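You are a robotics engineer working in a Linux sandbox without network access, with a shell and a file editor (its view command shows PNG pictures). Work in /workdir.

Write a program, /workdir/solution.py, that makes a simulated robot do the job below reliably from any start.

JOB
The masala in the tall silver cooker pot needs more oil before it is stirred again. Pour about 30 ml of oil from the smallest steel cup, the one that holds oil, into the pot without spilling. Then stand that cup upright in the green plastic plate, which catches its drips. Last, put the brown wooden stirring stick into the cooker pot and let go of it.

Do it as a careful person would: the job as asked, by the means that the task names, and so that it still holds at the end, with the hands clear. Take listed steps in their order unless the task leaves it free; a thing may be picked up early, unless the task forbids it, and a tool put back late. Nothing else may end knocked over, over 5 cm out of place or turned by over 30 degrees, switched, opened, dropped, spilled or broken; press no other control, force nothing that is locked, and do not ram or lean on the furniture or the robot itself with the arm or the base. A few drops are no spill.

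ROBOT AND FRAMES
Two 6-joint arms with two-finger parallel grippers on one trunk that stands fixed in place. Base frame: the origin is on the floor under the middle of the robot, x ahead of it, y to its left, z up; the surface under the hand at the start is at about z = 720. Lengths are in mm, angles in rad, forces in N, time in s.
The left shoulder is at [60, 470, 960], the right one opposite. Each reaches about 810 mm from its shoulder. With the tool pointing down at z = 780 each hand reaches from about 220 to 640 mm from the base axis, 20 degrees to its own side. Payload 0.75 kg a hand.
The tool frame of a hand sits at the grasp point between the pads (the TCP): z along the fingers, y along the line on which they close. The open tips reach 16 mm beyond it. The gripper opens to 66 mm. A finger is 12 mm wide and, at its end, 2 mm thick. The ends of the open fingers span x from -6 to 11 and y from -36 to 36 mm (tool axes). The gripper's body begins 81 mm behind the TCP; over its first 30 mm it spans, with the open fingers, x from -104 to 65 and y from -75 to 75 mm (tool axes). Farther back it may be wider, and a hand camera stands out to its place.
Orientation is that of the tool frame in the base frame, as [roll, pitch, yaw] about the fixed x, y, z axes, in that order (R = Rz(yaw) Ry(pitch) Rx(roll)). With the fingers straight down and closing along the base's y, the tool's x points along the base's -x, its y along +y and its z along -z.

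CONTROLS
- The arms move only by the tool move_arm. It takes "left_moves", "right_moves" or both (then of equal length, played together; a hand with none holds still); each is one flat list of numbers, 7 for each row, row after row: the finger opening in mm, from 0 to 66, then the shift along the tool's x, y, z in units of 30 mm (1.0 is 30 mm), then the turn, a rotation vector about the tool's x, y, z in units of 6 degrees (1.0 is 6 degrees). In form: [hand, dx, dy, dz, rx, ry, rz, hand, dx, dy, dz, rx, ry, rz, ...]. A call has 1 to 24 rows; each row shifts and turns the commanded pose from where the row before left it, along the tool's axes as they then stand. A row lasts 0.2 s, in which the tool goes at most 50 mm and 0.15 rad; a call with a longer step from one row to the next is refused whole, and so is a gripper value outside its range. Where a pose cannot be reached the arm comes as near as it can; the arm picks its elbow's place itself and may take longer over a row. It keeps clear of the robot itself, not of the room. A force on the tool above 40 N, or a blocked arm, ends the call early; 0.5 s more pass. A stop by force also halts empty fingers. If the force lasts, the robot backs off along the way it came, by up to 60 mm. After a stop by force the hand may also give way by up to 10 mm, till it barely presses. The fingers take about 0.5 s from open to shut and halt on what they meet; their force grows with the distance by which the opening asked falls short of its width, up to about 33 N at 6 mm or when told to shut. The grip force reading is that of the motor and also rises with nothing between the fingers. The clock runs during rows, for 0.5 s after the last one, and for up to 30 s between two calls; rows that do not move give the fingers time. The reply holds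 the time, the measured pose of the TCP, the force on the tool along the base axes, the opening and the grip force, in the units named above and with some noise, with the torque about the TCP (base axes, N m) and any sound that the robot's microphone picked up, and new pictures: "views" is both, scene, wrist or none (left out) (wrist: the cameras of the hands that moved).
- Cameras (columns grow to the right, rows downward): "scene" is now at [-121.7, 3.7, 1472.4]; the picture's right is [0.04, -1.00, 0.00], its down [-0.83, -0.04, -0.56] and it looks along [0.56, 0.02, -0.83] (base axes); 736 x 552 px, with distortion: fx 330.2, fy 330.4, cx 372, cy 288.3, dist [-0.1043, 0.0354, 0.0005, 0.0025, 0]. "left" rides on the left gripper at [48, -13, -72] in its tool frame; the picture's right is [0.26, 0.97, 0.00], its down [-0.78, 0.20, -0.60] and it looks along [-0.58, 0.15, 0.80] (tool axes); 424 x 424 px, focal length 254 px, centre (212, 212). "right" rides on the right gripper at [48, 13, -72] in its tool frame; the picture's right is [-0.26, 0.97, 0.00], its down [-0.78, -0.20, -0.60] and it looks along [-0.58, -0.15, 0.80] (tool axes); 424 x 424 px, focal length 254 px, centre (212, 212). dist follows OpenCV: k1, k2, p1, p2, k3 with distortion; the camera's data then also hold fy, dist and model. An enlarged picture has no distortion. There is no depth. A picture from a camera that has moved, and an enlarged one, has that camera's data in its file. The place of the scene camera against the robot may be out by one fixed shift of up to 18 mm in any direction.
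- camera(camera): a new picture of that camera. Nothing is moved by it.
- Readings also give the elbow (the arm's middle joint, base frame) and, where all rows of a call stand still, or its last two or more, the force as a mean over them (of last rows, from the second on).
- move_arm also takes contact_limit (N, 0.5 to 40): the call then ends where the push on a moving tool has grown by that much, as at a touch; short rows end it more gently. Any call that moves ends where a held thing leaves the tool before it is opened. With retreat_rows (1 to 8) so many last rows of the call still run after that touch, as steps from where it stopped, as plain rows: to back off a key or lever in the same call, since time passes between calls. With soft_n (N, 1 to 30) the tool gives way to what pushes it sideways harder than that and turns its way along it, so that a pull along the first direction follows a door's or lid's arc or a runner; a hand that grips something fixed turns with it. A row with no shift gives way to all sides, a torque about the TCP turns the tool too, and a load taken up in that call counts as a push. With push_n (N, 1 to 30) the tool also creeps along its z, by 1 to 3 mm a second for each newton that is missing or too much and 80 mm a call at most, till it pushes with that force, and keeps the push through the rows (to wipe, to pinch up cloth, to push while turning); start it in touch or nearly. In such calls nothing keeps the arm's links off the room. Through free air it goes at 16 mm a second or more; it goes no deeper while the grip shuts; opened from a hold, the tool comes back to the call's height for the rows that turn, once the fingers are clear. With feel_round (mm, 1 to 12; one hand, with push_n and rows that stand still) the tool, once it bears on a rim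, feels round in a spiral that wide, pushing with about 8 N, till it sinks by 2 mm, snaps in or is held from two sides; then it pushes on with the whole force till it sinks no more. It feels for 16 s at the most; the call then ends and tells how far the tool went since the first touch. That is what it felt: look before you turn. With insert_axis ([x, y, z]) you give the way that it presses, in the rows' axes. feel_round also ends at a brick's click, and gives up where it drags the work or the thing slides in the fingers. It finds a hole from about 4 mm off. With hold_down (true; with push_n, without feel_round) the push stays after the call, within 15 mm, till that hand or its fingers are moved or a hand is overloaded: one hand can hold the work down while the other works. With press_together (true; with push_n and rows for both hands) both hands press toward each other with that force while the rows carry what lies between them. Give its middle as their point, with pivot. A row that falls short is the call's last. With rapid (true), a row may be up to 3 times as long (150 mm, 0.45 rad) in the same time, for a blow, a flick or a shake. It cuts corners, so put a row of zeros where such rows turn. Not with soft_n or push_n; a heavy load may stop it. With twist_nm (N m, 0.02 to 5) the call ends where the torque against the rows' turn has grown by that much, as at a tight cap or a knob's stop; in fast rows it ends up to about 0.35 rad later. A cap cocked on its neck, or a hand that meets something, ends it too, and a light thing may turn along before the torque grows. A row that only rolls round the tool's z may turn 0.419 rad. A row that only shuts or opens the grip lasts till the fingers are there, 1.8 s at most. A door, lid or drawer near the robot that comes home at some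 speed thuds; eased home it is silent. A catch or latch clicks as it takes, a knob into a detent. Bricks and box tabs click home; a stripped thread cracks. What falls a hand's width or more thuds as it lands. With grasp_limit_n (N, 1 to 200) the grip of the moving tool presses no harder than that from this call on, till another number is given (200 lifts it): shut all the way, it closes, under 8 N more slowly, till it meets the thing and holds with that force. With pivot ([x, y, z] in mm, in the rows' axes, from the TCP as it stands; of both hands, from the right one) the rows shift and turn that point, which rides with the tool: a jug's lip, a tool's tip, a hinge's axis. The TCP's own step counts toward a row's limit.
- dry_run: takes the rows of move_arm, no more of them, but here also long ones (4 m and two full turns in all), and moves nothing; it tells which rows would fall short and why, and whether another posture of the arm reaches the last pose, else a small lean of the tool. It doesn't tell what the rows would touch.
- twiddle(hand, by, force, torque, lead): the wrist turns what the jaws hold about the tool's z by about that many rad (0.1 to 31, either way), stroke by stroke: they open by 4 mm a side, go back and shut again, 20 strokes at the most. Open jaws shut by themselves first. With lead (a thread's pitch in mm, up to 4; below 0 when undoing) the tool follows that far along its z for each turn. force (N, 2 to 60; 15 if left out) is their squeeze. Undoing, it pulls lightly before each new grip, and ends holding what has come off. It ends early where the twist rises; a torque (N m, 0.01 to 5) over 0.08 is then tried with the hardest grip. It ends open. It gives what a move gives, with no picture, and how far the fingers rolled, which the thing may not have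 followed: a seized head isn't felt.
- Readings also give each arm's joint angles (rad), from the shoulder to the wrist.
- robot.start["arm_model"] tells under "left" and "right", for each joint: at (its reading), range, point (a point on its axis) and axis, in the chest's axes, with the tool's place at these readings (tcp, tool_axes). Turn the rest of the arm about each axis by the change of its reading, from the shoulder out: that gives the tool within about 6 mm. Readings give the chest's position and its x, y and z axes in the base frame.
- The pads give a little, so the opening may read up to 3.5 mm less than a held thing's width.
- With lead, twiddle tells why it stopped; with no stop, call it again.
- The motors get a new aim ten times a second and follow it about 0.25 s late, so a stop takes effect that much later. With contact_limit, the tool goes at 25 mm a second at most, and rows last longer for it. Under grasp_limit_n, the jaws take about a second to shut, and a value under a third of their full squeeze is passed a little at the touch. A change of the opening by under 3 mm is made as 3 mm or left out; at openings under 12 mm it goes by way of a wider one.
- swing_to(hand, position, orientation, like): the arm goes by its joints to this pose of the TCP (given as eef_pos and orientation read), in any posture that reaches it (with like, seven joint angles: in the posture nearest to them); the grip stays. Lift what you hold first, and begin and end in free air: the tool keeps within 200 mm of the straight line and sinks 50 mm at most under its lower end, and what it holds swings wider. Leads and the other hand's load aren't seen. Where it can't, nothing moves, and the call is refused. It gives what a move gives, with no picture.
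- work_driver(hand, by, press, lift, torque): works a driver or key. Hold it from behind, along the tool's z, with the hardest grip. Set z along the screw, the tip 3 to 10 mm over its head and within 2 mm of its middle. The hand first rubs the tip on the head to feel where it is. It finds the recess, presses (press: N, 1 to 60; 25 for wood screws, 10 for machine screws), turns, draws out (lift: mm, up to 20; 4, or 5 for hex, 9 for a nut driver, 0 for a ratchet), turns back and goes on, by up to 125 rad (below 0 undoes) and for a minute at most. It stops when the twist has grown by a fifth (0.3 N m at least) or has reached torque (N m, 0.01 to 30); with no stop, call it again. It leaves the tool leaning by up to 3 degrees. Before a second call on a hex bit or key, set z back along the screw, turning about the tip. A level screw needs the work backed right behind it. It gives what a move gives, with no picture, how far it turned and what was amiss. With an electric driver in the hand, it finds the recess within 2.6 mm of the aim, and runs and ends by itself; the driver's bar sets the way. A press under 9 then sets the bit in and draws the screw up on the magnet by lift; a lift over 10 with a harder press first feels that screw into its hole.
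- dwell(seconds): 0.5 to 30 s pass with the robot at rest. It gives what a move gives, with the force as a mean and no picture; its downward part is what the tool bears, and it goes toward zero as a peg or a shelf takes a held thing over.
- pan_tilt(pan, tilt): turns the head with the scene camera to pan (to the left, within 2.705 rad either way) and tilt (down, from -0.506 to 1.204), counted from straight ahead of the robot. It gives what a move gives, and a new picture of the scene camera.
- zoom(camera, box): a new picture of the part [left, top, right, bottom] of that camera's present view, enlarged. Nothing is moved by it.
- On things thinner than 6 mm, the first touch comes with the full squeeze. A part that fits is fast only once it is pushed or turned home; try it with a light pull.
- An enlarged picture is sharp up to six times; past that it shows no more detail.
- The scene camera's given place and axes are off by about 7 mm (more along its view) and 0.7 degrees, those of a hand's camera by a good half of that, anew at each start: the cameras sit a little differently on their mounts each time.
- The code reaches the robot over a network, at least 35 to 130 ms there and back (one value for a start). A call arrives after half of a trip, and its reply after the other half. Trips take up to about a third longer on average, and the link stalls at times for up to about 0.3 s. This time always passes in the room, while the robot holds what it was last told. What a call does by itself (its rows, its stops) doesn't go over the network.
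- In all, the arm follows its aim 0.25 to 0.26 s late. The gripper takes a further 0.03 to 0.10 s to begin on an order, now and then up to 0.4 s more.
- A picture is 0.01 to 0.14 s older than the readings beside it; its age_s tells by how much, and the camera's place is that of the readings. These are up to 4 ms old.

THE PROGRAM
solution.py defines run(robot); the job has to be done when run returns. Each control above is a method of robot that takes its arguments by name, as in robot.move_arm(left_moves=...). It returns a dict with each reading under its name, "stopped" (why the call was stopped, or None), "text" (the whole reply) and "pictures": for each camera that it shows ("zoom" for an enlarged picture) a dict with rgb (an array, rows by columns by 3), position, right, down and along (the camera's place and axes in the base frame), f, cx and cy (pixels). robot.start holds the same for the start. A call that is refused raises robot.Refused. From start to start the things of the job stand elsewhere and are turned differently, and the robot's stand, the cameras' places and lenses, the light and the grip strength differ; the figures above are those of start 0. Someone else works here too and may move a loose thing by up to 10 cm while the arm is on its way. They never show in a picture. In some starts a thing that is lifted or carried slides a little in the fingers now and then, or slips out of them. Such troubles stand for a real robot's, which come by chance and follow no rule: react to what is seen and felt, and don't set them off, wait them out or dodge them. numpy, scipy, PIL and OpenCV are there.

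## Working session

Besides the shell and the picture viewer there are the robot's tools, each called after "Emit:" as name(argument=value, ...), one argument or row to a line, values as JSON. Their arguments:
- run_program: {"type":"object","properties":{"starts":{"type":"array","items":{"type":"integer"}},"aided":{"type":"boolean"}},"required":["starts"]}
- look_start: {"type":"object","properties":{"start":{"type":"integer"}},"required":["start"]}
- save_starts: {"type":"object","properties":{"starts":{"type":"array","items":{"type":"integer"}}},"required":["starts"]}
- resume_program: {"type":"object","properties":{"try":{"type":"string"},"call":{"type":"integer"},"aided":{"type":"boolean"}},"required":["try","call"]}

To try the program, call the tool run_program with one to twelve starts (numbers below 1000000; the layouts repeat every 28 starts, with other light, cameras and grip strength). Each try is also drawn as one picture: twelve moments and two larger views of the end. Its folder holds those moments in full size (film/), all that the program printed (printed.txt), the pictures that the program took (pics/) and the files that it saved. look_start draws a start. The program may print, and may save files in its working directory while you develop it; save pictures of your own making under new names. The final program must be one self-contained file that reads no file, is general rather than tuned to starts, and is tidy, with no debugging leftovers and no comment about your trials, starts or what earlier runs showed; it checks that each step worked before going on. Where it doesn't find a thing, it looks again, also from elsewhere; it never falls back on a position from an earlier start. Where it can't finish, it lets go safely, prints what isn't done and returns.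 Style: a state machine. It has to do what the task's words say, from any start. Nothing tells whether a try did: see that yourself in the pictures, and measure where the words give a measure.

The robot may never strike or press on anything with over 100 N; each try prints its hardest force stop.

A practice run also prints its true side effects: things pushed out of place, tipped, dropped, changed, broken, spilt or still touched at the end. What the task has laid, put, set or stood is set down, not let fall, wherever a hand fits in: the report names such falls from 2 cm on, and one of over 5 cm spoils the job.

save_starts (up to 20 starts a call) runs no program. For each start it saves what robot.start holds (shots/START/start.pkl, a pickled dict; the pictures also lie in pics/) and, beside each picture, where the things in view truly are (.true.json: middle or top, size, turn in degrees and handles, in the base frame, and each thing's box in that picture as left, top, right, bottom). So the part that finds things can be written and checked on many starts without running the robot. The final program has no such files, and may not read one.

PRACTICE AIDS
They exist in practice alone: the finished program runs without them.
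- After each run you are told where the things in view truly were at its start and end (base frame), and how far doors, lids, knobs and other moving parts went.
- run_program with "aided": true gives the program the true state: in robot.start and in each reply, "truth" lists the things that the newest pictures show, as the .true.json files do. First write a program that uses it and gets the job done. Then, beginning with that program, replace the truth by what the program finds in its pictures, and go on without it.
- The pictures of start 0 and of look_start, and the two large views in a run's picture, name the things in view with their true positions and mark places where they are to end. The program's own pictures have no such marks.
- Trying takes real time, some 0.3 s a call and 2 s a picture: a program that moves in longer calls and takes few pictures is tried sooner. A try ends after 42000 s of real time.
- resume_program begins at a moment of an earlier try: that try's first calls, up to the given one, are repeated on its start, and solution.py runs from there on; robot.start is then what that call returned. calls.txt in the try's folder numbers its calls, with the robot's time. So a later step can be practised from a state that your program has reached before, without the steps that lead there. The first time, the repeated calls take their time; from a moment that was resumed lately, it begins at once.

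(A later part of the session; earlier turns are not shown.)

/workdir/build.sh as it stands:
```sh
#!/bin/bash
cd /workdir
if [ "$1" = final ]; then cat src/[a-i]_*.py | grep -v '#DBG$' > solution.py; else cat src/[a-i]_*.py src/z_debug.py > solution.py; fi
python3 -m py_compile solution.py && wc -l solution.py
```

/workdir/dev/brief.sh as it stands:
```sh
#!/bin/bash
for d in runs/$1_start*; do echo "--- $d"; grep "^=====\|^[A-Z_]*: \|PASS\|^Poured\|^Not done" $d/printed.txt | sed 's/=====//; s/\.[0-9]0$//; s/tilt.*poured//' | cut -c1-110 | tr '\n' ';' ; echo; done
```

Emit:
run_program(
  starts=[44,54,51,39,40,81],
  aided=true,
)

```text
start 44: the program ran to its end; ended at 227 s after 172 calls; force stops 0; side effects: none; picture: runs/021_start44/film.png
truly, at the start (base frame, mm): small oil cup middle [463.0, -199.0, 751.0], turned 172.0 degrees; pressure cooker pot middle [430.0, 0.0, 788.0], turned -90.0 degrees; green plastic plate middle [308.0, -291.0, 729.0], turned 16.0 degrees; wooden stirring stick middle [393.0, 350.0, 724.0], turned -140.0 degrees; blue jar lid middle [648.0, -39.0, 838.0], turned -90.0 degrees; turmeric jar middle [648.0, -39.0, 781.0], turned -90.0 degrees; soya chunk middle [619.0, -182.0, 728.0], turned -171.0 degrees
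truly, at the end (base frame, mm): small oil cup middle [310.0, -290.0, 755.0], turned 176.0 degrees; pressure cooker pot middle [430.0, -1.0, 788.0], turned -90.0 degrees; green plastic plate middle [308.0, -291.0, 729.0], turned 16.0 degrees; wooden stirring stick middle [431.0, -1.0, 768.0], turned -51.0 degrees
truly, parts that move: power key slides from 0 (shut) to 2 (open) mm: -0 at the start, -0 to -0 on the way, -0 at the end; black gas knob turns from 0 (shut) to 160 (open) degrees: 0 at the start, 0 to 0 on the way, 0 at the end; plus key slides from 0 (shut) to 2 (open) mm: -0 at the start, -0 to -0 on the way, -0 at the end; minus key slides from 0 (shut) to 2 (open) mm: -0 at the start, -0 to -0 on the way, -0 at the end; matchbox tray slides from 0 (shut) to 36 (open) mm: 0 at the start, 0 to 0 on the way, 0 at the end
 0 z [720.0, 729.0]
touched; miss [-2.1  5.8 -1.3] [331.3 304.2 738.1] grip 68 0.00 0.00 1
closed 16.20
held stick 0.96 [73.3  0.3 -0.9] swing 1.61 world [390.6 351.9 723.5] 2.25 16.20 TRUE [390.0, 354.0, 725.0] yaw -142.0 tilt 0 z [720.0, 730.0]
===== PLACE_STICK 192.60
cooker pot recognise [439.7  15.9 718.6] 1.14 [0.42 0.53 0.97 0.21]
locate cooker pot [438.1  13.2 720. ] TRUE [430.0, 0.0, 788.0] yaw -90.0 tilt 0 z [720.0, 855.0]
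held stick 1.00 [73.6  0.4 -1.4] swing -0.00 world [389.3 353.1 925.4] 2.26 16.20 TRUE [388.0, 352.0, 925.0] yaw -142.0 tilt 1 z [918.0, 931.0]
plan lay the stick into the pot ease 0.78 cost 0.00
held stick 1.00 [73.7  0.4 -1.6] swing 0.16 world [389.4 353.1 925.6] 2.43 16.20 TRUE [388.0, 352.0, 925.0] yaw -142.0 tilt 1 z [918.0, 931.0]
held stick 0.96 [73.6  0.4  0.1] swing 2.66 world [435.5   2.7 978.1] 43.31 16.10 TRUE [438.0, 8.0, 980.0] yaw -55.0 tilt 42 z [909.0, 1051.0]
cooker pot recognise [439.6  15.9 718.7] 1.11 [0.44 0.5  0.92 0.22]
locate cooker pot [438.1  13.2 720. ] TRUE [430.0, 0.0, 788.0] yaw -90.0 tilt 0 z [720.0, 855.0]
entry [433.8   0.3 717.4] [423.6  -7.7 719.7] 0.43 [0.14 0.06 0.17 0.  ] [-7.2 -5.6  0. ]
held stick 0.96 [74.   0.4 -0.1] swing 3.59 world [435.3  -3.2 946.3] 41.32 16.10 TRUE [438.0, 2.0, 949.0] yaw -53.0 tilt 39 z [882.0, 1017.0]
held stick 1.00 [73.3  0.3  0. ] swing 2.74 world [426.5  -7.4 878.7] 39.35 16.10 TRUE [429.0, -2.0, 881.0] yaw -53.0 tilt 38 z [815.0, 946.0]
held stick 1.02 [74.7  0.5 -0.8] swing 4.71 world [425.4  -6.6 815.6] 38.99 16.10 TRUE [428.0, -1.0, 820.0] yaw -53.0 tilt 36 z [757.0, 882.0]
held stick 0.93 [73.3  0.2  1.3] swing 2.28 world [432.2 -12.5 773. ] 34.43 16.20 TRUE [433.0, -6.0, 779.0] yaw -52.0 tilt 30 z [724.0, 833.0]
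release TRUE [433.0, -6.0, 779.0] yaw -52.0 tilt 30 z [724.0, 833.0] TRUE [430.0, -1.0, 788.0] yaw -90.0 tilt 0 z [720.0, 855.0] [3.1, -3.8, 6.6]
===== LOOK_IN_POT 218.40
cooker pot recognise [440.   15.2 718.7] 1.09 [0.37 0.48 0.87 0.17]
locate cooker pot [438.5  12.6 720. ] TRUE [430.0, -1.0, 788.0] yaw -90.0 tilt 0 z [720.0, 855.0]
cooker pot recognise [433.6  -0.4 718.4] 0.06 [0.53 0.42 0.92 0.49]
pot [433.4  -0.1 718.3] lean [-1.2  1.8  0. ] TRUE [430.0, -1.0, 788.0] yaw -90.0 tilt 0 z [720.0, 855.0]
stick in pot 0.30
cooker pot recognise [440.   15.2 718.7] 1.10 [0.43 0.53 0.97 0.18]
locate cooker pot [438.6  12.6 720. ] TRUE [430.0, -1.0, 788.0] yaw -90.0 tilt 0 z [720.0, 855.0]
Poured about 30.0 ml of oil into the pot.
The job is done.

start 54: the program ran to its end; ended at 253 s after 194 calls; force stops 0; side effects: none; picture: runs/021_start54/film.png
truly, at the start (base frame, mm): small oil cup middle [492.0, -327.0, 751.0], turned 26.0 degrees; pressure cooker pot middle [322.0, -31.0, 788.0], turned 177.0 degrees; green plastic plate middle [303.0, -368.0, 729.0], turned 18.0 degrees; wooden stirring stick middle [433.0, 279.0, 724.0], turned -77.0 degrees; blue jar lid middle [648.0, -39.0, 838.0], turned -90.0 degrees; eggshell half middle [579.0, 9.0, 732.0], turned -150.0 degrees
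truly, at the end (base frame, mm): small oil cup middle [302.0, -366.0, 755.0], turned 64.0 degrees; pressure cooker pot middle [322.0, -31.0, 788.0], turned 177.0 degrees; green plastic plate middle [307.0, -370.0, 729.0], turned 19.0 degrees; wooden stirring stick middle [326.0, -29.0, 768.0], turned -59.0 degrees
truly, parts that move: power key slides from 0 (shut) to 2 (open) mm: -0 at the start, -0 to -0 on the way, -0 at the end; black gas knob turns from 0 (shut) to 160 (open) degrees: 0 at the start, 0 to 0 on the way, 0 at the end; matchbox tray slides from 0 (shut) to 36 (open) mm: 0 at the start, 0 to 0 on the way, 0 at the end; minus key slides from 0 (shut) to 2 (open) mm: -0 at the start, -0 to -0 on the way, -0 at the end; plus key slides from 0 (shut) to 2 (open) mm: -0 at the start, -0 to -0 on the way, -0 at the end
729.0]
touched; miss [8.2 4.7 0.4] [506.1 153.7 736.4] grip 68 0.00 0.00 1
closed 17.10
held stick 1.02 [57.6  0.3 -0.7] swing -0.93 world [492.7 213.9 729. ] -2.51 17.10 TRUE [493.0, 217.0, 726.0] yaw -75.0 tilt 1 z [721.0, 731.0]
===== PLACE_STICK 225.20
cooker pot recognise [318.5 -43.  721.2] 0.54 [0.51 0.47 0.97 0.37]
locate cooker pot [319.5 -44.3 720. ] TRUE [322.0, -31.0, 788.0] yaw 177.0 tilt 0 z [720.0, 855.0]
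held stick 1.00 [56.2  0.2  0.2] swing -0.30 world [490.3 214.4 932.5] -3.05 17.10 TRUE [491.0, 218.0, 929.0] yaw -76.0 tilt 1 z [924.0, 933.0]
plan lay the stick into the pot ease 0.79 cost 0.00
held stick 0.98 [56.   0.2  0.3] swing -0.48 world [490.4 214.1 933. ] -3.21 17.10 TRUE [491.0, 218.0, 929.0] yaw -76.0 tilt 1 z [924.0, 933.0]
held stick 1.00 [58.3  0.4 -0.2] swing 1.16 world [318.1 -32.2 967.2] 41.11 17.10 TRUE [323.0, -29.0, 964.0] yaw -62.0 tilt 42 z [894.0, 1034.0]
cooker pot recognise [318.4 -43.  721.2] 0.53 [0.47 0.41 0.94 0.31]
locate cooker pot [319.5 -44.3 720. ] TRUE [322.0, -31.0, 788.0] yaw 177.0 tilt 0 z [720.0, 855.0]
entry [317.6 -34.5 719.2] [319.2 -33.5 722.7] 1.53 [0.07 0.16 0.22 0.  ] [1.1 0.7 0. ]
held stick 1.00 [58.5  0.4 -0.2] swing 1.61 world [316.1 -34.2 947.8] 41.08 17.10 TRUE [322.0, -31.0, 945.0] yaw -60.0 tilt 41 z [876.0, 1015.0]
held stick 1.00 [58.3  0.3 -0. ] swing 1.60 world [318.8 -35.  874.2] 40.22 17.10 TRUE [326.0, -30.0, 872.0] yaw -60.0 tilt 40 z [803.0, 940.0]
held stick 0.98 [59.2  0.4 -0.4] swing 2.93 world [318.  -30.6 815.9] 37.73 17.10 TRUE [325.0, -26.0, 815.0] yaw -60.0 tilt 36 z [752.0, 878.0]
held stick 0.74 [56.2  0.1  0.7] swing -1.27 world [320.  -36.3 782.8] 29.69 17.10 TRUE [327.0, -30.0, 779.0] yaw -59.0 tilt 31 z [724.0, 835.0]
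release TRUE [327.0, -30.0, 779.0] yaw -59.0 tilt 31 z [724.0, 835.0] TRUE [322.0, -31.0, 788.0] yaw 177.0 tilt 0 z [720.0, 855.0] [-2.4, 6.0, 4.4]
===== LOOK_IN_POT 245.20
cooker pot recognise [318.5 -43.  721.1] 0.52 [0.44 0.41 0.83 0.37]
locate cooker pot [319.5 -44.3 720. ] TRUE [322.0, -31.0, 788.0] yaw 177.0 tilt 0 z [720.0, 855.0]
cooker pot recognise [317.4 -32.6 720.1] 0.16 [0.44 0.43 0.96 0.59]
pot [317.7 -33.5 720.3] lean [-0.1  2.3  0. ] TRUE [322.0, -31.0, 788.0] yaw 177.0 tilt 0 z [720.0, 855.0]
stick in pot 0.28
cooker pot recognise [318.5 -42.9 721.1] 0.52 [0.5  0.47 0.98 0.34]
locate cooker pot [319.6 -44.2 720. ] TRUE [322.0, -31.0, 788.0] yaw 177.0 tilt 0 z [720.0, 855.0]
Poured about 31.0 ml of oil into the pot.
The job is done.

start 51: the program ran to its end; ended at 236 s after 178 calls; force stops 0; side effects: none; picture: runs/021_start51/film.png
truly, at the start (base frame, mm): small oil cup middle [505.0, -166.0, 751.0], turned 170.0 degrees; pressure cooker pot middle [430.0, 0.0, 788.0], turned -90.0 degrees; green plastic plate middle [346.0, -245.0, 729.0], turned 14.0 degrees; wooden stirring stick middle [487.0, 191.0, 724.0], turned -6.0 degrees; blue jar lid middle [648.0, -39.0, 838.0], turned -90.0 degrees
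truly, at the end (base frame, mm): small oil cup middle [339.0, -239.0, 755.0], turned 167.0 degrees; pressure cooker pot middle [430.0, 0.0, 788.0], turned -90.0 degrees; green plastic plate middle [346.0, -245.0, 729.0], turned 14.0 degrees; wooden stirring stick middle [426.0, -7.0, 768.0], turned -39.0 degrees
truly, parts that move: power key slides from 0 (shut) to 2 (open) mm: -0 at the start, -0 to -0 on the way, -0 at the end; black gas knob turns from 0 (shut) to 160 (open) degrees: 0 at the start, 0 to 0 on the way, 0 at the end; plus key slides from 0 (shut) to 2 (open) mm: -0 at the start, -0 to -0 on the way, -0 at the end; minus key slides from 0 (shut) to 2 (open) mm: -0 at the start, -0 to -0 on the way, -0 at the end; matchbox tray slides from 0 (shut) to 36 (open) mm: 0 at the start, 0 to 0 on the way, 0 at the end
ilt 0 z [720.0, 729.0]
touched; miss [ 2.6 -3.1 -0.7] [555.2 191.1 737.1] grip 68 -6.00 0.00 1
closed 16.60
held stick 1.00 [66.  -0.  -0.1] swing 3.77 world [487.5 204.8 723. ] 1.51 16.60 TRUE [487.0, 194.0, 725.0] yaw -5.0 tilt 1 z [720.0, 730.0]
===== PLACE_STICK 207.80
cooker pot recognise [421.1   7.3 720.7] 0.47 [0.44 0.47 0.96 0.18]
locate cooker pot [421.    8.1 720. ] TRUE [430.0, 0.0, 788.0] yaw -90.0 tilt 0 z [720.0, 855.0]
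held stick 1.00 [65.7  0.1 -0.2] swing -1.34 world [482.1 207.4 927.8] -0.38 16.30 TRUE [482.0, 196.0, 927.0] yaw -4.0 tilt 1 z [922.0, 932.0]
plan lay the stick into the pot ease 0.85 cost 0.00
held stick 1.00 [65.7  0.1 -0.1] swing -1.17 world [482.1 207.4 927.7] -0.17 16.30 TRUE [482.0, 196.0, 927.0] yaw -4.0 tilt 1 z [922.0, 932.0]
held stick 0.96 [65.7  0.2 -0.3] swing -1.11 world [419.2   2.1 970. ] 40.17 16.30 TRUE [410.0, -9.0, 975.0] yaw -45.0 tilt 40 z [907.0, 1043.0]
cooker pot recognise [421.    7.2 720.9] 0.51 [0.42 0.47 0.96 0.13]
locate cooker pot [421.    8.1 720. ] TRUE [430.0, 0.0, 788.0] yaw -90.0 tilt 0 z [720.0, 855.0]
entry [420.7   1.  719.4] [432.8  16.8 725.7] 16.86 [0.09 0.03 0.04 0.  ] [0. 0. 0.]
held stick 1.00 [67.   0.3 -0.9] swing -0.17 world [419.6   2.5 950.5] 41.81 16.30 TRUE [410.0, -9.0, 957.0] yaw -44.0 tilt 40 z [888.0, 1026.0]
held stick 0.98 [66.4  0.3 -0.5] swing -0.49 world [421.9   0.8 876.6] 40.23 16.30 TRUE [412.0, -10.0, 883.0] yaw -44.0 tilt 39 z [816.0, 950.0]
held stick 1.04 [66.1  0.2 -0.6] swing 0.52 world [421.5   3.4 817.6] 37.48 16.30 TRUE [412.0, -8.0, 822.0] yaw -46.0 tilt 37 z [758.0, 886.0]
held stick 1.02 [65.5  0.   0.1] swing 2.96 world [424.6  -0.9 778.5] 34.00 16.30 TRUE [414.0, -11.0, 784.0] yaw -46.0 tilt 32 z [727.0, 842.0]
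release TRUE [414.0, -11.0, 784.0] yaw -46.0 tilt 32 z [727.0, 842.0] TRUE [430.0, 0.0, 788.0] yaw -90.0 tilt 0 z [720.0, 855.0] [3.8, -3.6, 4.6]
===== LOOK_IN_POT 228.30
cooker pot recognise [421.    7.2 720.8] 0.48 [0.38 0.37 0.8  0.16]
locate cooker pot [421.    8.1 720. ] TRUE [430.0, 0.0, 788.0] yaw -90.0 tilt 0 z [720.0, 855.0]
cooker pot recognise [421.2  -0.5 719.9] 0.11 [0.48 0.42 0.86 0.46]
pot [421.1   0.1 719.7] lean [-0.6 -1.6  0. ] TRUE [430.0, 0.0, 788.0] yaw -90.0 tilt 0 z [720.0, 855.0]
stick in pot 0.28
cooker pot recognise [421.    7.3 720.8] 0.46 [0.44 0.47 0.96 0.16]
locate cooker pot [421.1   8.1 720. ] TRUE [430.0, 0.0, 788.0] yaw -90.0 tilt 0 z [720.0, 855.0]
Poured about 30.3 ml of oil into the pot.
The job is done.

start 39: the program ran to its end; ended at 236 s after 167 calls; force stops 0; side effects: none; picture: runs/021_start39/film.png
truly, at the start (base frame, mm): small oil cup middle [490.0, -304.0, 751.0], turned -153.0 degrees; pressure cooker pot middle [379.0, 48.0, 788.0], turned 56.0 degrees; green plastic plate middle [304.0, -283.0, 729.0], turned -23.0 degrees; wooden stirring stick middle [463.0, 254.0, 724.0], turned -166.0 degrees; blue jar lid middle [648.0, -39.0, 838.0], turned -90.0 degrees; eggshell half middle [579.0, 9.0, 732.0], turned -150.0 degrees
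truly, at the end (base frame, mm): small oil cup middle [308.0, -287.0, 755.0], turned -134.0 degrees; pressure cooker pot middle [379.0, 48.0, 788.0], turned 56.0 degrees; green plastic plate middle [304.0, -283.0, 729.0], turned -23.0 degrees; wooden stirring stick middle [388.0, 54.0, 772.0], turned -53.0 degrees
truly, parts that move: black gas knob turns from 0 (shut) to 160 (open) degrees: 0 at the start, 0 to 0 on the way, 0 at the end; power key slides from 0 (shut) to 2 (open) mm: -0 at the start, -0 to -0 on the way, -0 at the end; plus key slides from 0 (shut) to 2 (open) mm: -0 at the start, -0 to -0 on the way, -0 at the end; matchbox tray slides from 0 (shut) to 36 (open) mm: 0 at the start, 0 to 0 on the way, 0 at the end
.0 tilt 0 z [720.0, 729.0]
touched; miss [-1.3 -0.1 -1.5] [392.1 234.4 741.6] grip 68 0.00 10.00 1
closed 16.20
held stick 1.00 [71.3  0.4  2.3] swing -0.07 world [464.  250.5 725.8] 1.33 16.20 TRUE [463.0, 255.0, 725.0] yaw -166.0 tilt 2 z [720.0, 730.0]
===== PLACE_STICK 205.80
cooker pot recognise [377.7  41.6 714.5] 0.55 [0.5  0.46 0.91 0.37]
locate cooker pot [374.3  42.1 720. ] TRUE [379.0, 48.0, 788.0] yaw 56.0 tilt 0 z [720.0, 855.0]
held stick 0.98 [70.8  0.4  2. ] swing 0.64 world [459.5 263.1 920.7] 2.55 16.20 TRUE [458.0, 264.0, 918.0] yaw -167.0 tilt 5 z [908.0, 928.0]
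plan lay the stick into the pot ease 0.73 cost 0.00
held stick 0.98 [70.8  0.4  2. ] swing 0.63 world [459.7 263.1 921. ] 2.51 16.20 TRUE [458.0, 264.0, 918.0] yaw -167.0 tilt 5 z [908.0, 928.0]
held stick 0.96 [70.9  0.2  2.9] swing 0.78 world [382.1  52.2 982.6] 40.62 16.20 TRUE [389.0, 59.0, 977.0] yaw -56.0 tilt 42 z [907.0, 1048.0]
cooker pot recognise [377.8  41.6 714.4] 0.53 [0.47 0.46 0.91 0.38]
locate cooker pot [374.3  42.1 720. ] TRUE [379.0, 48.0, 788.0] yaw 56.0 tilt 0 z [720.0, 855.0]
entry [380.8  44.9 718.3] [396.1  48.7 718.3] 0.00 [0.   0.03 0.   0.  ] [0. 0. 0.]
held stick 0.91 [70.6  0.1  3.2] swing 0.84 world [383.5  39.1 946.5] 41.32 16.20 TRUE [391.0, 46.0, 942.0] yaw -55.0 tilt 42 z [871.0, 1013.0]
held stick 0.93 [70.4  0.1  3.4] swing 0.73 world [379.8  43.7 872.4] 39.95 16.20 TRUE [389.0, 52.0, 869.0] yaw -55.0 tilt 41 z [799.0, 938.0]
held stick 0.98 [71.   0.3  2.7] swing 1.05 world [378.7  47.9 815.9] 36.71 16.20 TRUE [388.0, 56.0, 812.0] yaw -55.0 tilt 38 z [747.0, 877.0]
held stick 1.00 [71.2 -0.   3.5] swing -0.78 world [381.   46.9 777.1] 29.62 16.20 TRUE [388.0, 56.0, 776.0] yaw -53.0 tilt 29 z [724.0, 828.0]
release TRUE [388.0, 56.0, 776.0] yaw -53.0 tilt 29 z [724.0, 828.0] TRUE [379.0, 48.0, 788.0] yaw 56.0 tilt 0 z [720.0, 855.0] [-10.3, 14.2, 4.9]
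===== LOOK_IN_POT 227.40
cooker pot recognise [378.3  41.6 714.2] 0.44 [0.46 0.42 0.74 0.33]
locate cooker pot [374.3  42.1 720. ] TRUE [379.0, 48.0, 788.0] yaw 56.0 tilt 0 z [720.0, 855.0]
cooker pot recognise [379.8  44.3 719.1] 0.17 [0.47 0.41 0.94 0.81]
pot [380.1  45.2 719. ] lean [0.  2.7 0. ] TRUE [379.0, 48.0, 788.0] yaw 56.0 tilt 0 z [720.0, 855.0]
stick in pot 0.28
cooker pot recognise [377.7  41.6 714.5] 0.54 [0.49 0.46 0.97 0.34]
locate cooker pot [374.3  42.1 720. ] TRUE [379.0, 48.0, 788.0] yaw 56.0 tilt 0 z [720.0, 855.0]
Poured about 28.3 ml of oil into the pot.
The job is done.

start 40: the program ran to its end; ended at 275 s after 190 calls; force stops 0; side effects: none; picture: runs/021_start40/film.png
truly, at the start (base frame, mm): small oil cup middle [485.0, -330.0, 751.0], turned 91.0 degrees; pressure cooker pot middle [430.0, -50.0, 788.0], turned -90.0 degrees; green plastic plate middle [348.0, -396.0, 729.0], turned 96.0 degrees; wooden stirring stick middle [439.0, 226.0, 724.0], turned 120.0 degrees; aluminium cover plate middle [658.0, -415.0, 801.0], turned -90.0 degrees; blue jar lid middle [648.0, -89.0, 838.0], turned -90.0 degrees
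truly, at the end (base frame, mm): small oil cup middle [349.0, -396.0, 755.0], turned 92.0 degrees; pressure cooker pot middle [430.0, -50.0, 788.0], turned -90.0 degrees; green plastic plate middle [351.0, -400.0, 729.0], turned 96.0 degrees; wooden stirring stick middle [435.0, -48.0, 768.0], turned -56.0 degrees
truly, parts that move: black gas knob turns from 0 (shut) to 160 (open) degrees: 0 at the start, 0 to 0 on the way, 0 at the end; power key slides from 0 (shut) to 2 (open) mm: -0 at the start, -0 to -0 on the way, -0 at the end; plus key slides from 0 (shut) to 2 (open) mm: -0 at the start, -0 to -0 on the way, -0 at the end; minus key slides from 0 (shut) to 2 (open) mm: -0 at the start, -0 to -0 on the way, -0 at the end; matchbox tray slides from 0 (shut) to 36 (open) mm: 0 at the start, 0 to 0 on the way, 0 at the end; brass gas spindle turns from 0 (shut) to 160 (open) degrees: 0 at the start, 0 to 0 on the way, 0 at the end
9.0]
touched; miss [-2.9 -3.7 -0.6] [418.6 355.4 738.1] grip 68 -6.00 0.00 1
closed 16.00
held stick 0.98 [74.5  0.1 -0.6] swing 1.29 world [459.1 291.1 723.4] 2.39 16.00 TRUE [457.0, 292.0, 725.0] yaw 122.0 tilt 0 z [721.0, 730.0]
===== PLACE_STICK 239.60
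cooker pot recognise [433.9 -52.8 729.5] 0.65 [0.42 0.48 0.96 0.22]
locate cooker pot [441.4 -52.5 720. ] TRUE [430.0, -50.0, 788.0] yaw -90.0 tilt 0 z [720.0, 855.0]
held stick 0.93 [74.3  0.  -0.6] swing -0.81 world [462.4 285.9 923.6] 2.20 16.00 TRUE [460.0, 287.0, 924.0] yaw 122.0 tilt 1 z [919.0, 930.0]
plan lay the stick into the pot ease 0.77 cost 0.00
held stick 0.98 [74.4 -0.  -0.6] swing -0.72 world [462.5 285.7 923.9] 2.26 16.00 TRUE [460.0, 287.0, 924.0] yaw 122.0 tilt 1 z [919.0, 930.0]
held stick 1.00 [74.3  0.3  0.2] swing 0.82 world [437.8 -40.5 981.1] 42.30 16.00 TRUE [438.0, -38.0, 988.0] yaw -57.0 tilt 39 z [920.0, 1055.0]
cooker pot recognise [433.8 -52.9 729.5] 0.66 [0.42 0.47 0.91 0.19]
locate cooker pot [441.3 -52.5 720. ] TRUE [430.0, -50.0, 788.0] yaw -90.0 tilt 0 z [720.0, 855.0]
entry [433.7 -47.8 716.8] [448.5 -34.5 716.8] 0.00 [0.02 0.01 0.   0.  ] [ 0.  0. -0.]
held stick 0.98 [74.7  0.3  0. ] swing 1.35 world [434.  -49.1 948.9] 41.23 16.00 TRUE [434.0, -47.0, 957.0] yaw -57.0 tilt 38 z [892.0, 1022.0]
held stick 1.00 [74.3  0.3  0. ] swing 0.50 world [431.9 -51.  874.4] 39.29 16.00 TRUE [432.0, -50.0, 881.0] yaw -56.0 tilt 37 z [818.0, 945.0]
held stick 1.00 [74.2  0.3  0. ] swing 1.11 world [430.7 -48.1 815.2] 37.11 16.00 TRUE [430.0, -47.0, 822.0] yaw -55.0 tilt 34 z [762.0, 882.0]
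held stick 0.93 [74.9  0.3  0.3] swing 2.96 world [436.7 -49.6 770.2] 34.58 16.00 TRUE [435.0, -49.0, 780.0] yaw -56.0 tilt 30 z [726.0, 833.0]
release TRUE [435.0, -49.0, 780.0] yaw -56.0 tilt 30 z [726.0, 833.0] TRUE [430.0, -50.0, 788.0] yaw -90.0 tilt 0 z [720.0, 855.0] [2.4, -3.4, 5.0]
===== LOOK_IN_POT 265.40
cooker pot recognise [434.3 -52.8 729.2] 0.72 [0.39 0.43 0.84 0.17]
locate cooker pot [441.3 -52.5 720. ] TRUE [430.0, -50.0, 788.0] yaw -90.0 tilt 0 z [720.0, 855.0]
cooker pot recognise [432.7 -47.5 716.7] 0.19 [0.53 0.41 0.88 0.51]
pot [433.5 -48.2 717. ] lean [-0.55  0.09  0.  ] TRUE [430.0, -50.0, 788.0] yaw -90.0 tilt 0 z [720.0, 855.0]
stick in pot 0.28
cooker pot recognise [434.  -52.8 729.4] 0.66 [0.46 0.48 0.96 0.17]
locate cooker pot [441.4 -52.5 720. ] TRUE [430.0, -50.0, 788.0] yaw -90.0 tilt 0 z [720.0, 855.0]
Poured about 30.7 ml of oil into the pot.
The job is done.

start 81: the program ran to its end; ended at 238 s after 175 calls; force stops 0; side effects: none; picture: runs/021_start81/film.png
truly, at the start (base frame, mm): small oil cup middle [480.0, -231.0, 751.0], turned -57.0 degrees; pressure cooker pot middle [430.0, -50.0, 788.0], turned -90.0 degrees; green plastic plate middle [327.0, -357.0, 729.0], turned -10.0 degrees; wooden stirring stick middle [334.0, 283.0, 724.0], turned -124.0 degrees
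truly, at the end (base frame, mm): small oil cup middle [329.0, -355.0, 755.0], turned -47.0 degrees; pressure cooker pot middle [430.0, -50.0, 788.0], turned -90.0 degrees; green plastic plate middle [333.0, -359.0, 729.0], turned -10.0 degrees; wooden stirring stick middle [431.0, -50.0, 768.0], turned -52.0 degrees
truly, parts that move: power key slides from 0 (shut) to 2 (open) mm: -0 at the start, -0 to -0 on the way, -0 at the end; black gas knob turns from 0 (shut) to 160 (open) degrees: 0 at the start, 0 to 0 on the way, 0 at the end; plus key slides from 0 (shut) to 2 (open) mm: -0 at the start, -0 to -0 on the way, -0 at the end; minus key slides from 0 (shut) to 2 (open) mm: -0 at the start, -0 to -0 on the way, -0 at the end; matchbox tray slides from 0 (shut) to 36 (open) mm: 0 at the start, 0 to 0 on the way, 0 at the end
ched; miss [ 1.4  3.6 -0.9] [291.4 221.8 736.6] grip 68 0.00 0.00 1
closed 16.20
held stick 1.00 [67.2 -0.  -0.4] swing -0.69 world [333.7 278.4 726.3] -1.05 16.20 TRUE [331.0, 285.0, 725.0] yaw -125.0 tilt 0 z [721.0, 730.0]
===== PLACE_STICK 201.20
cooker pot recognise [429.6 -37.1 713.9] 0.40 [0.42 0.52 0.92 0.18]
locate cooker pot [425.1 -36.5 720. ] TRUE [430.0, -50.0, 788.0] yaw -90.0 tilt 0 z [720.0, 855.0]
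held stick 1.00 [67.   0.1 -0.5] swing -0.90 world [333.7 278.7 929.9] -2.13 16.20 TRUE [331.0, 284.0, 927.0] yaw -125.0 tilt 1 z [921.0, 932.0]
plan lay the stick into the pot ease 0.68 cost 0.00
held stick 1.00 [67.   0.1 -0.6] swing -0.81 world [333.8 278.6 930. ] -2.03 16.20 TRUE [331.0, 284.0, 927.0] yaw -125.0 tilt 1 z [921.0, 932.0]
held stick 0.98 [67.6  0.2 -0.4] swing -0.31 world [420.8 -41.3 980.7] 41.01 16.20 TRUE [421.0, -41.0, 978.0] yaw -54.0 tilt 43 z [906.0, 1050.0]
cooker pot recognise [429.5 -37.2 713.8] 0.43 [0.4  0.52 0.93 0.16]
locate cooker pot [425.  -36.5 720. ] TRUE [430.0, -50.0, 788.0] yaw -90.0 tilt 0 z [720.0, 855.0]
entry [427.2 -53.  719.7] [433.4 -50.3 719.5] 0.05 [0.11 0.03 0.11 0.  ] [ 4.3  1.9 -0. ]
held stick 1.02 [67.5  0.2 -0.3] swing -0.35 world [428.5 -54.7 950.1] 40.30 16.20 TRUE [428.0, -53.0, 947.0] yaw -53.0 tilt 43 z [876.0, 1019.0]
held stick 0.98 [67.8  0.2 -0.3] swing 0.27 world [431.7 -47.9 881.6] 39.59 16.20 TRUE [432.0, -47.0, 879.0] yaw -53.0 tilt 41 z [810.0, 949.0]
held stick 1.02 [67.7  0.1 -0.3] swing 0.46 world [433.  -52.3 821.1] 37.56 16.20 TRUE [433.0, -50.0, 819.0] yaw -53.0 tilt 39 z [752.0, 885.0]
held stick 0.90 [68.8  0.1 -0.2] swing 0.07 world [433.5 -53.9 778.6] 31.73 16.20 TRUE [432.0, -52.0, 779.0] yaw -53.0 tilt 31 z [724.0, 835.0]
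release TRUE [432.0, -52.0, 779.0] yaw -53.0 tilt 31 z [724.0, 835.0] TRUE [430.0, -50.0, 788.0] yaw -90.0 tilt 0 z [720.0, 855.0] [5.9, -9.7, 5.4]
===== LOOK_IN_POT 229.10
cooker pot recognise [430.  -37.2 713.7] 0.31 [0.37 0.5  0.82 0.17]
locate cooker pot [425.1 -36.5 720. ] TRUE [430.0, -50.0, 788.0] yaw -90.0 tilt 0 z [720.0, 855.0]
cooker pot recognise [427.3 -52.3 719.5] 0.12 [0.48 0.41 0.76 0.39]
pot [427.3 -52.9 719.7] lean [-0.9  1.3  0. ] TRUE [430.0, -50.0, 788.0] yaw -90.0 tilt 0 z [720.0, 855.0]
stick in pot 0.27
cooker pot recognise [429.5 -37.1 714. ] 0.40 [0.41 0.52 0.92 0.14]
locate cooker pot [425.1 -36.5 720. ] TRUE [430.0, -50.0, 788.0] yaw -90.0 tilt 0 z [720.0, 855.0]
Poured about 28.9 ml of oil into the pot.
The job is done.
```

```bash
cd /workdir && dev/brief.sh 021 && for s in 44 54 51 39 40 81; do echo "--- $s"; grep -h "holds oil\|^gauge\|set down\|mount share" runs/021_start$s/printed.txt | cut -c1-150; done
```

```text
--- runs/021_start39
 SURVEY 0; TAKE_CUP 6; POUR 34;PASS 0  17.58;PASS 1  28; PLACE_CUP 93; CHECK_CUP 135; LOOK_IN_POT 141; TAKE_STICK 150; PLACE_STICK 205; LOOK_IN_POT 227;Poured about 28.3 ml of oil into the pot.;
--- runs/021_start40
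 SURVEY 0; TAKE_CUP 5; POUR 42;PASS 0  22.63;PASS 1  30.73; PLACE_CUP 99; CHECK_CUP 144; LOOK_IN_POT 150; TAKE_STICK 160;TAKE_STICK: the stick is not seen lying where it was; RECOVER 182; SURVEY 184; TAKE_STICK 190; PLACE_STICK 239; LOOK_IN_POT 265;Poured about 30.7 ml of oil into the pot.;
--- runs/021_start44
 SURVEY 0; TAKE_CUP 6; POUR 34;PASS 0  23.49;PASS 1  29.98; PLACE_CUP 94; CHECK_CUP 131; LOOK_IN_POT 137; TAKE_STICK 146; PLACE_STICK 192; LOOK_IN_POT 218;Poured about 30.0 ml of oil into the pot.;
--- runs/021_start51
 SURVEY 0; TAKE_CUP 6; POUR 34;PASS 0  18.17;PASS 1  30.25; PLACE_CUP 90; CHECK_CUP 136; LOOK_IN_POT 142; TAKE_STICK 151; PLACE_STICK 207; LOOK_IN_POT 228;Poured about 30.3 ml of oil into the pot.;
--- runs/021_start54
 SURVEY 0; TAKE_CUP 6; POUR 33;PASS 0  19.59;PASS 1  31; PLACE_CUP 88; CHECK_CUP 134; LOOK_IN_POT 140; TAKE_STICK 150;TAKE_STICK: the stick is not seen lying where it was; RECOVER 166; SURVEY 168; TAKE_STICK 174; PLACE_STICK 225; LOOK_IN_POT 245;Poured about 31.0 ml of oil into the pot.;
--- runs/021_start81
 SURVEY 0; TAKE_CUP 6; POUR 36;PASS 0  19;PASS 1  28; PLACE_CUP 97; CHECK_CUP 138; LOOK_IN_POT 145; TAKE_STICK 154; PLACE_STICK 201; LOOK_IN_POT 229;Poured about 28.9 ml of oil into the pot.;
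--- 44
left mount share 0.92 [ 8.5  2.9 -3.1]
right mount share 0.81 [-4.1  1.8  9.3]
holds oil 1.03 -0.00
gauge 48.91 0.98 2.10 TRUE [417.0, -8.0, 913.0] yaw -179.0 tilt 3 z [879.0, 946.0] [420.  -10.6 875. ]
gauge 25.42 0.94 1.51 TRUE [418.0, -12.0, 911.0] yaw 175.0 tilt 1 z [878.0, 943.0] [420.8 -14.4 873.4]
gauge 18.93 0.95 1.15 TRUE [420.0, -9.0, 917.0] yaw 175.0 tilt 2 z [884.0, 950.0] [421.7 -12.  880.2]
gauge 19.33 0.78 3.14 TRUE [294.0, -284.0, 825.0] yaw -179.0 tilt 2 z [792.0, 858.0] [ 299.6 -281.1  794.4]
gauge 19.33 0.90 1.13 TRUE [302.0, -290.0, 785.0] yaw 176.0 tilt 2 z [752.0, 818.0] [ 311.2 -286.9  754.8]
set down [ 318.6 -285.2  726. ] 2.15 TRUE [311.0, -289.0, 757.0] yaw 176.0 tilt 1 z [725.0, 789.0]
--- 54
left mount share 0.97 [  9.4  -1.9 -11. ]
right mount share 0.94 [-5.6 -1.3  5.7]
holds oil 1.00 0.12
gauge 49.13 1.00 1.13 TRUE [319.0, -47.0, 915.0] yaw 60.0 tilt 1 z [883.0, 947.0] [312.3 -43.9 876.8]
gauge 29.54 1.00 0.46 TRUE [317.0, -48.0, 914.0] yaw 60.0 tilt 0 z [883.0, 946.0] [310.5 -44.7 876.3]
gauge 18.12 1.00 1.18 TRUE [314.0, -50.0, 912.0] yaw 61.0 tilt 1 z [880.0, 944.0] [307.  -47.6 873.8]
gauge 18.72 0.99 1.20 TRUE [300.0, -360.0, 831.0] yaw 62.0 tilt 2 z [799.0, 864.0] [ 291.2 -358.4  794. ]
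gauge 18.72 1.00 1.15 TRUE [299.0, -364.0, 791.0] yaw 61.0 tilt 0 z [759.0, 822.0] [ 290.3 -361.5  754. ]
set down [ 292.5 -361.8  699.6] 0.70 TRUE [300.0, -365.0, 756.0] yaw 64.0 tilt 1 z [724.0, 788.0]
--- 51
left mount share 0.94 [-0.2  0.   1.4]
right mount share 0.83 [-5.8 -7.8 12.3]
holds oil 1.05 -0.01
gauge 49.78 1.00 3.02 TRUE [421.0, -14.0, 915.0] yaw -179.0 tilt 2 z [883.0, 947.0] [419.9  -8.4 876.6]
gauge 31.61 0.98 0.33 TRUE [419.0, -14.0, 916.0] yaw -179.0 tilt 1 z [884.0, 948.0] [418.8  -7.8 877.6]
gauge 19.53 0.94 1.18 TRUE [420.0, -13.0, 917.0] yaw -180.0 tilt 1 z [885.0, 949.0] [419.9  -6.5 878.6]
gauge 20.33 0.97 3.28 TRUE [343.0, -244.0, 837.0] yaw 167.0 tilt 3 z [804.0, 871.0] [ 340.4 -241.4  793.9]
gauge 19.93 0.95 0.91 TRUE [339.0, -241.0, 799.0] yaw 169.0 tilt 0 z [768.0, 831.0] [ 335.1 -240.4  755.5]
set down [ 333.1 -241.   710.5] 1.36 TRUE [339.0, -238.0, 756.0] yaw 167.0 tilt 2 z [723.0, 789.0]
--- 39
left mount share 0.96 [-5.6 -1.6 -0.2]
right mount share 0.83 [-6.2 -3.1  9.2]
holds oil 0.84 0.01
gauge 50.66 0.99 6.35 TRUE [369.0, 30.0, 905.0] yaw -128.0 tilt 5 z [871.0, 940.0] [383.6  23.7 873.3]
gauge 33.08 0.97 0.23 TRUE [375.0, 32.0, 907.0] yaw -128.0 tilt 0 z [875.0, 938.0] [388.   24.5 875.1]
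gauge 22.36 0.91 0.51 TRUE [376.0, 32.0, 908.0] yaw -128.0 tilt 0 z [877.0, 940.0] [388.4  24.6 876.7]
gauge 22.56 0.94 4.61 TRUE [299.0, -286.0, 819.0] yaw -135.0 tilt 5 z [784.0, 853.0] [ 318.1 -286.2  793.7]
gauge 22.36 0.88 1.07 TRUE [293.0, -288.0, 779.0] yaw -134.0 tilt 2 z [745.0, 812.0] [ 317.7 -289.9  753.1]
set down [ 332.4 -289.3  722.4] 1.03 TRUE [308.0, -286.0, 757.0] yaw -134.0 tilt 1 z [724.0, 789.0]
--- 40
left mount share 0.93 [0.  5.1 3.8]
right mount share 0.94 [-2.6  3.   5.3]
holds oil 0.69 0.00
gauge 48.25 0.94 5.06 TRUE [421.0, -66.0, 902.0] yaw 122.0 tilt 4 z [867.0, 936.0] [423.9 -64.  872.8]
gauge 25.62 0.93 0.67 TRUE [421.0, -65.0, 910.0] yaw 123.0 tilt 2 z [878.0, 943.0] [425.9 -63.2 881. ]
gauge 17.52 0.91 0.46 TRUE [422.0, -66.0, 909.0] yaw 124.0 tilt 2 z [877.0, 942.0] [426.1 -64.4 880. ]
gauge 17.92 0.85 4.27 TRUE [350.0, -392.0, 829.0] yaw 100.0 tilt 5 z [795.0, 863.0] [ 351.3 -400.3  792.9]
gauge 17.72 0.90 0.97 TRUE [346.0, -392.0, 791.0] yaw 101.0 tilt 0 z [760.0, 823.0] [ 345.9 -400.9  754.5]
set down [ 345.9 -400.5  712.1] 0.43 TRUE [350.0, -392.0, 756.0] yaw 101.0 tilt 1 z [724.0, 788.0]
--- 81
left mount share 0.79 [ 1.  -3.8 -4.3]
right mount share 0.76 [ 0.  -6.5 14.7]
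holds oil 0.94 0.01
gauge 45.43 0.97 2.06 TRUE [412.0, -59.0, 923.0] yaw -43.0 tilt 2 z [891.0, 956.0] [414.4 -56.5 881.7]
gauge 26.03 0.97 0.63 TRUE [411.0, -62.0, 918.0] yaw -43.0 tilt 1 z [886.0, 949.0] [412.2 -60.3 875.7]
gauge 16.52 0.92 0.92 TRUE [412.0, -59.0, 916.0] yaw -43.0 tilt 1 z [885.0, 948.0] [413.4 -57.8 874.4]
gauge 16.52 0.96 2.17 TRUE [313.0, -356.0, 832.0] yaw -43.0 tilt 2 z [799.0, 864.0] [ 318.4 -349.5  794.5]
gauge 16.72 0.93 0.88 TRUE [317.0, -355.0, 791.0] yaw -47.0 tilt 1 z [759.0, 823.0] [ 325.  -348.6  754.5]
set down [ 332.  -347.2  717.4] 1.78 TRUE [326.0, -353.0, 756.0] yaw -46.0 tilt 1 z [724.0, 788.0]
```

```bash
cd /workdir && ./build.sh final && cp solution.py dev/final_v2.py && awk 'length>120' solution.py | wc -l; grep -n "log(\|keep(\|DBG\|tru(\|pickle\|open(" solution.py; python3 -m pyflakes solution.py 2>&1 | head; python3 - <<'E'
import ast,re
s=open('/workdir/solution.py').read();t=ast.parse(s)
names=[n.name for n in ast.walk(t) if isinstance(n,(ast.FunctionDef,ast.ClassDef))]
names+=[x.id for n in t.body if isinstance(n,ast.Assign) for tg in n.targets for x in ast.walk(tg) if isinstance(x,ast.Name)]
print([n for n in names if len(re.findall(r'\b'+n+r'\b',s))<2])
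print(len(re.findall(r'\n\n\n\n',s)))
E
```

```text
1524 solution.py
0
160:                "light": lambda: np.log(grey + 25),
161:                "dark": lambda: -np.log(grey + 25),
python3.13: No module named pyflakes
['__matmul__', 'survey', 'recover', 'give_up', 'take_cup', 'place_cup', 'check_cup', 'look_in_pot', 'take_stick', 'shift_stick', 'place_stick']
0
```

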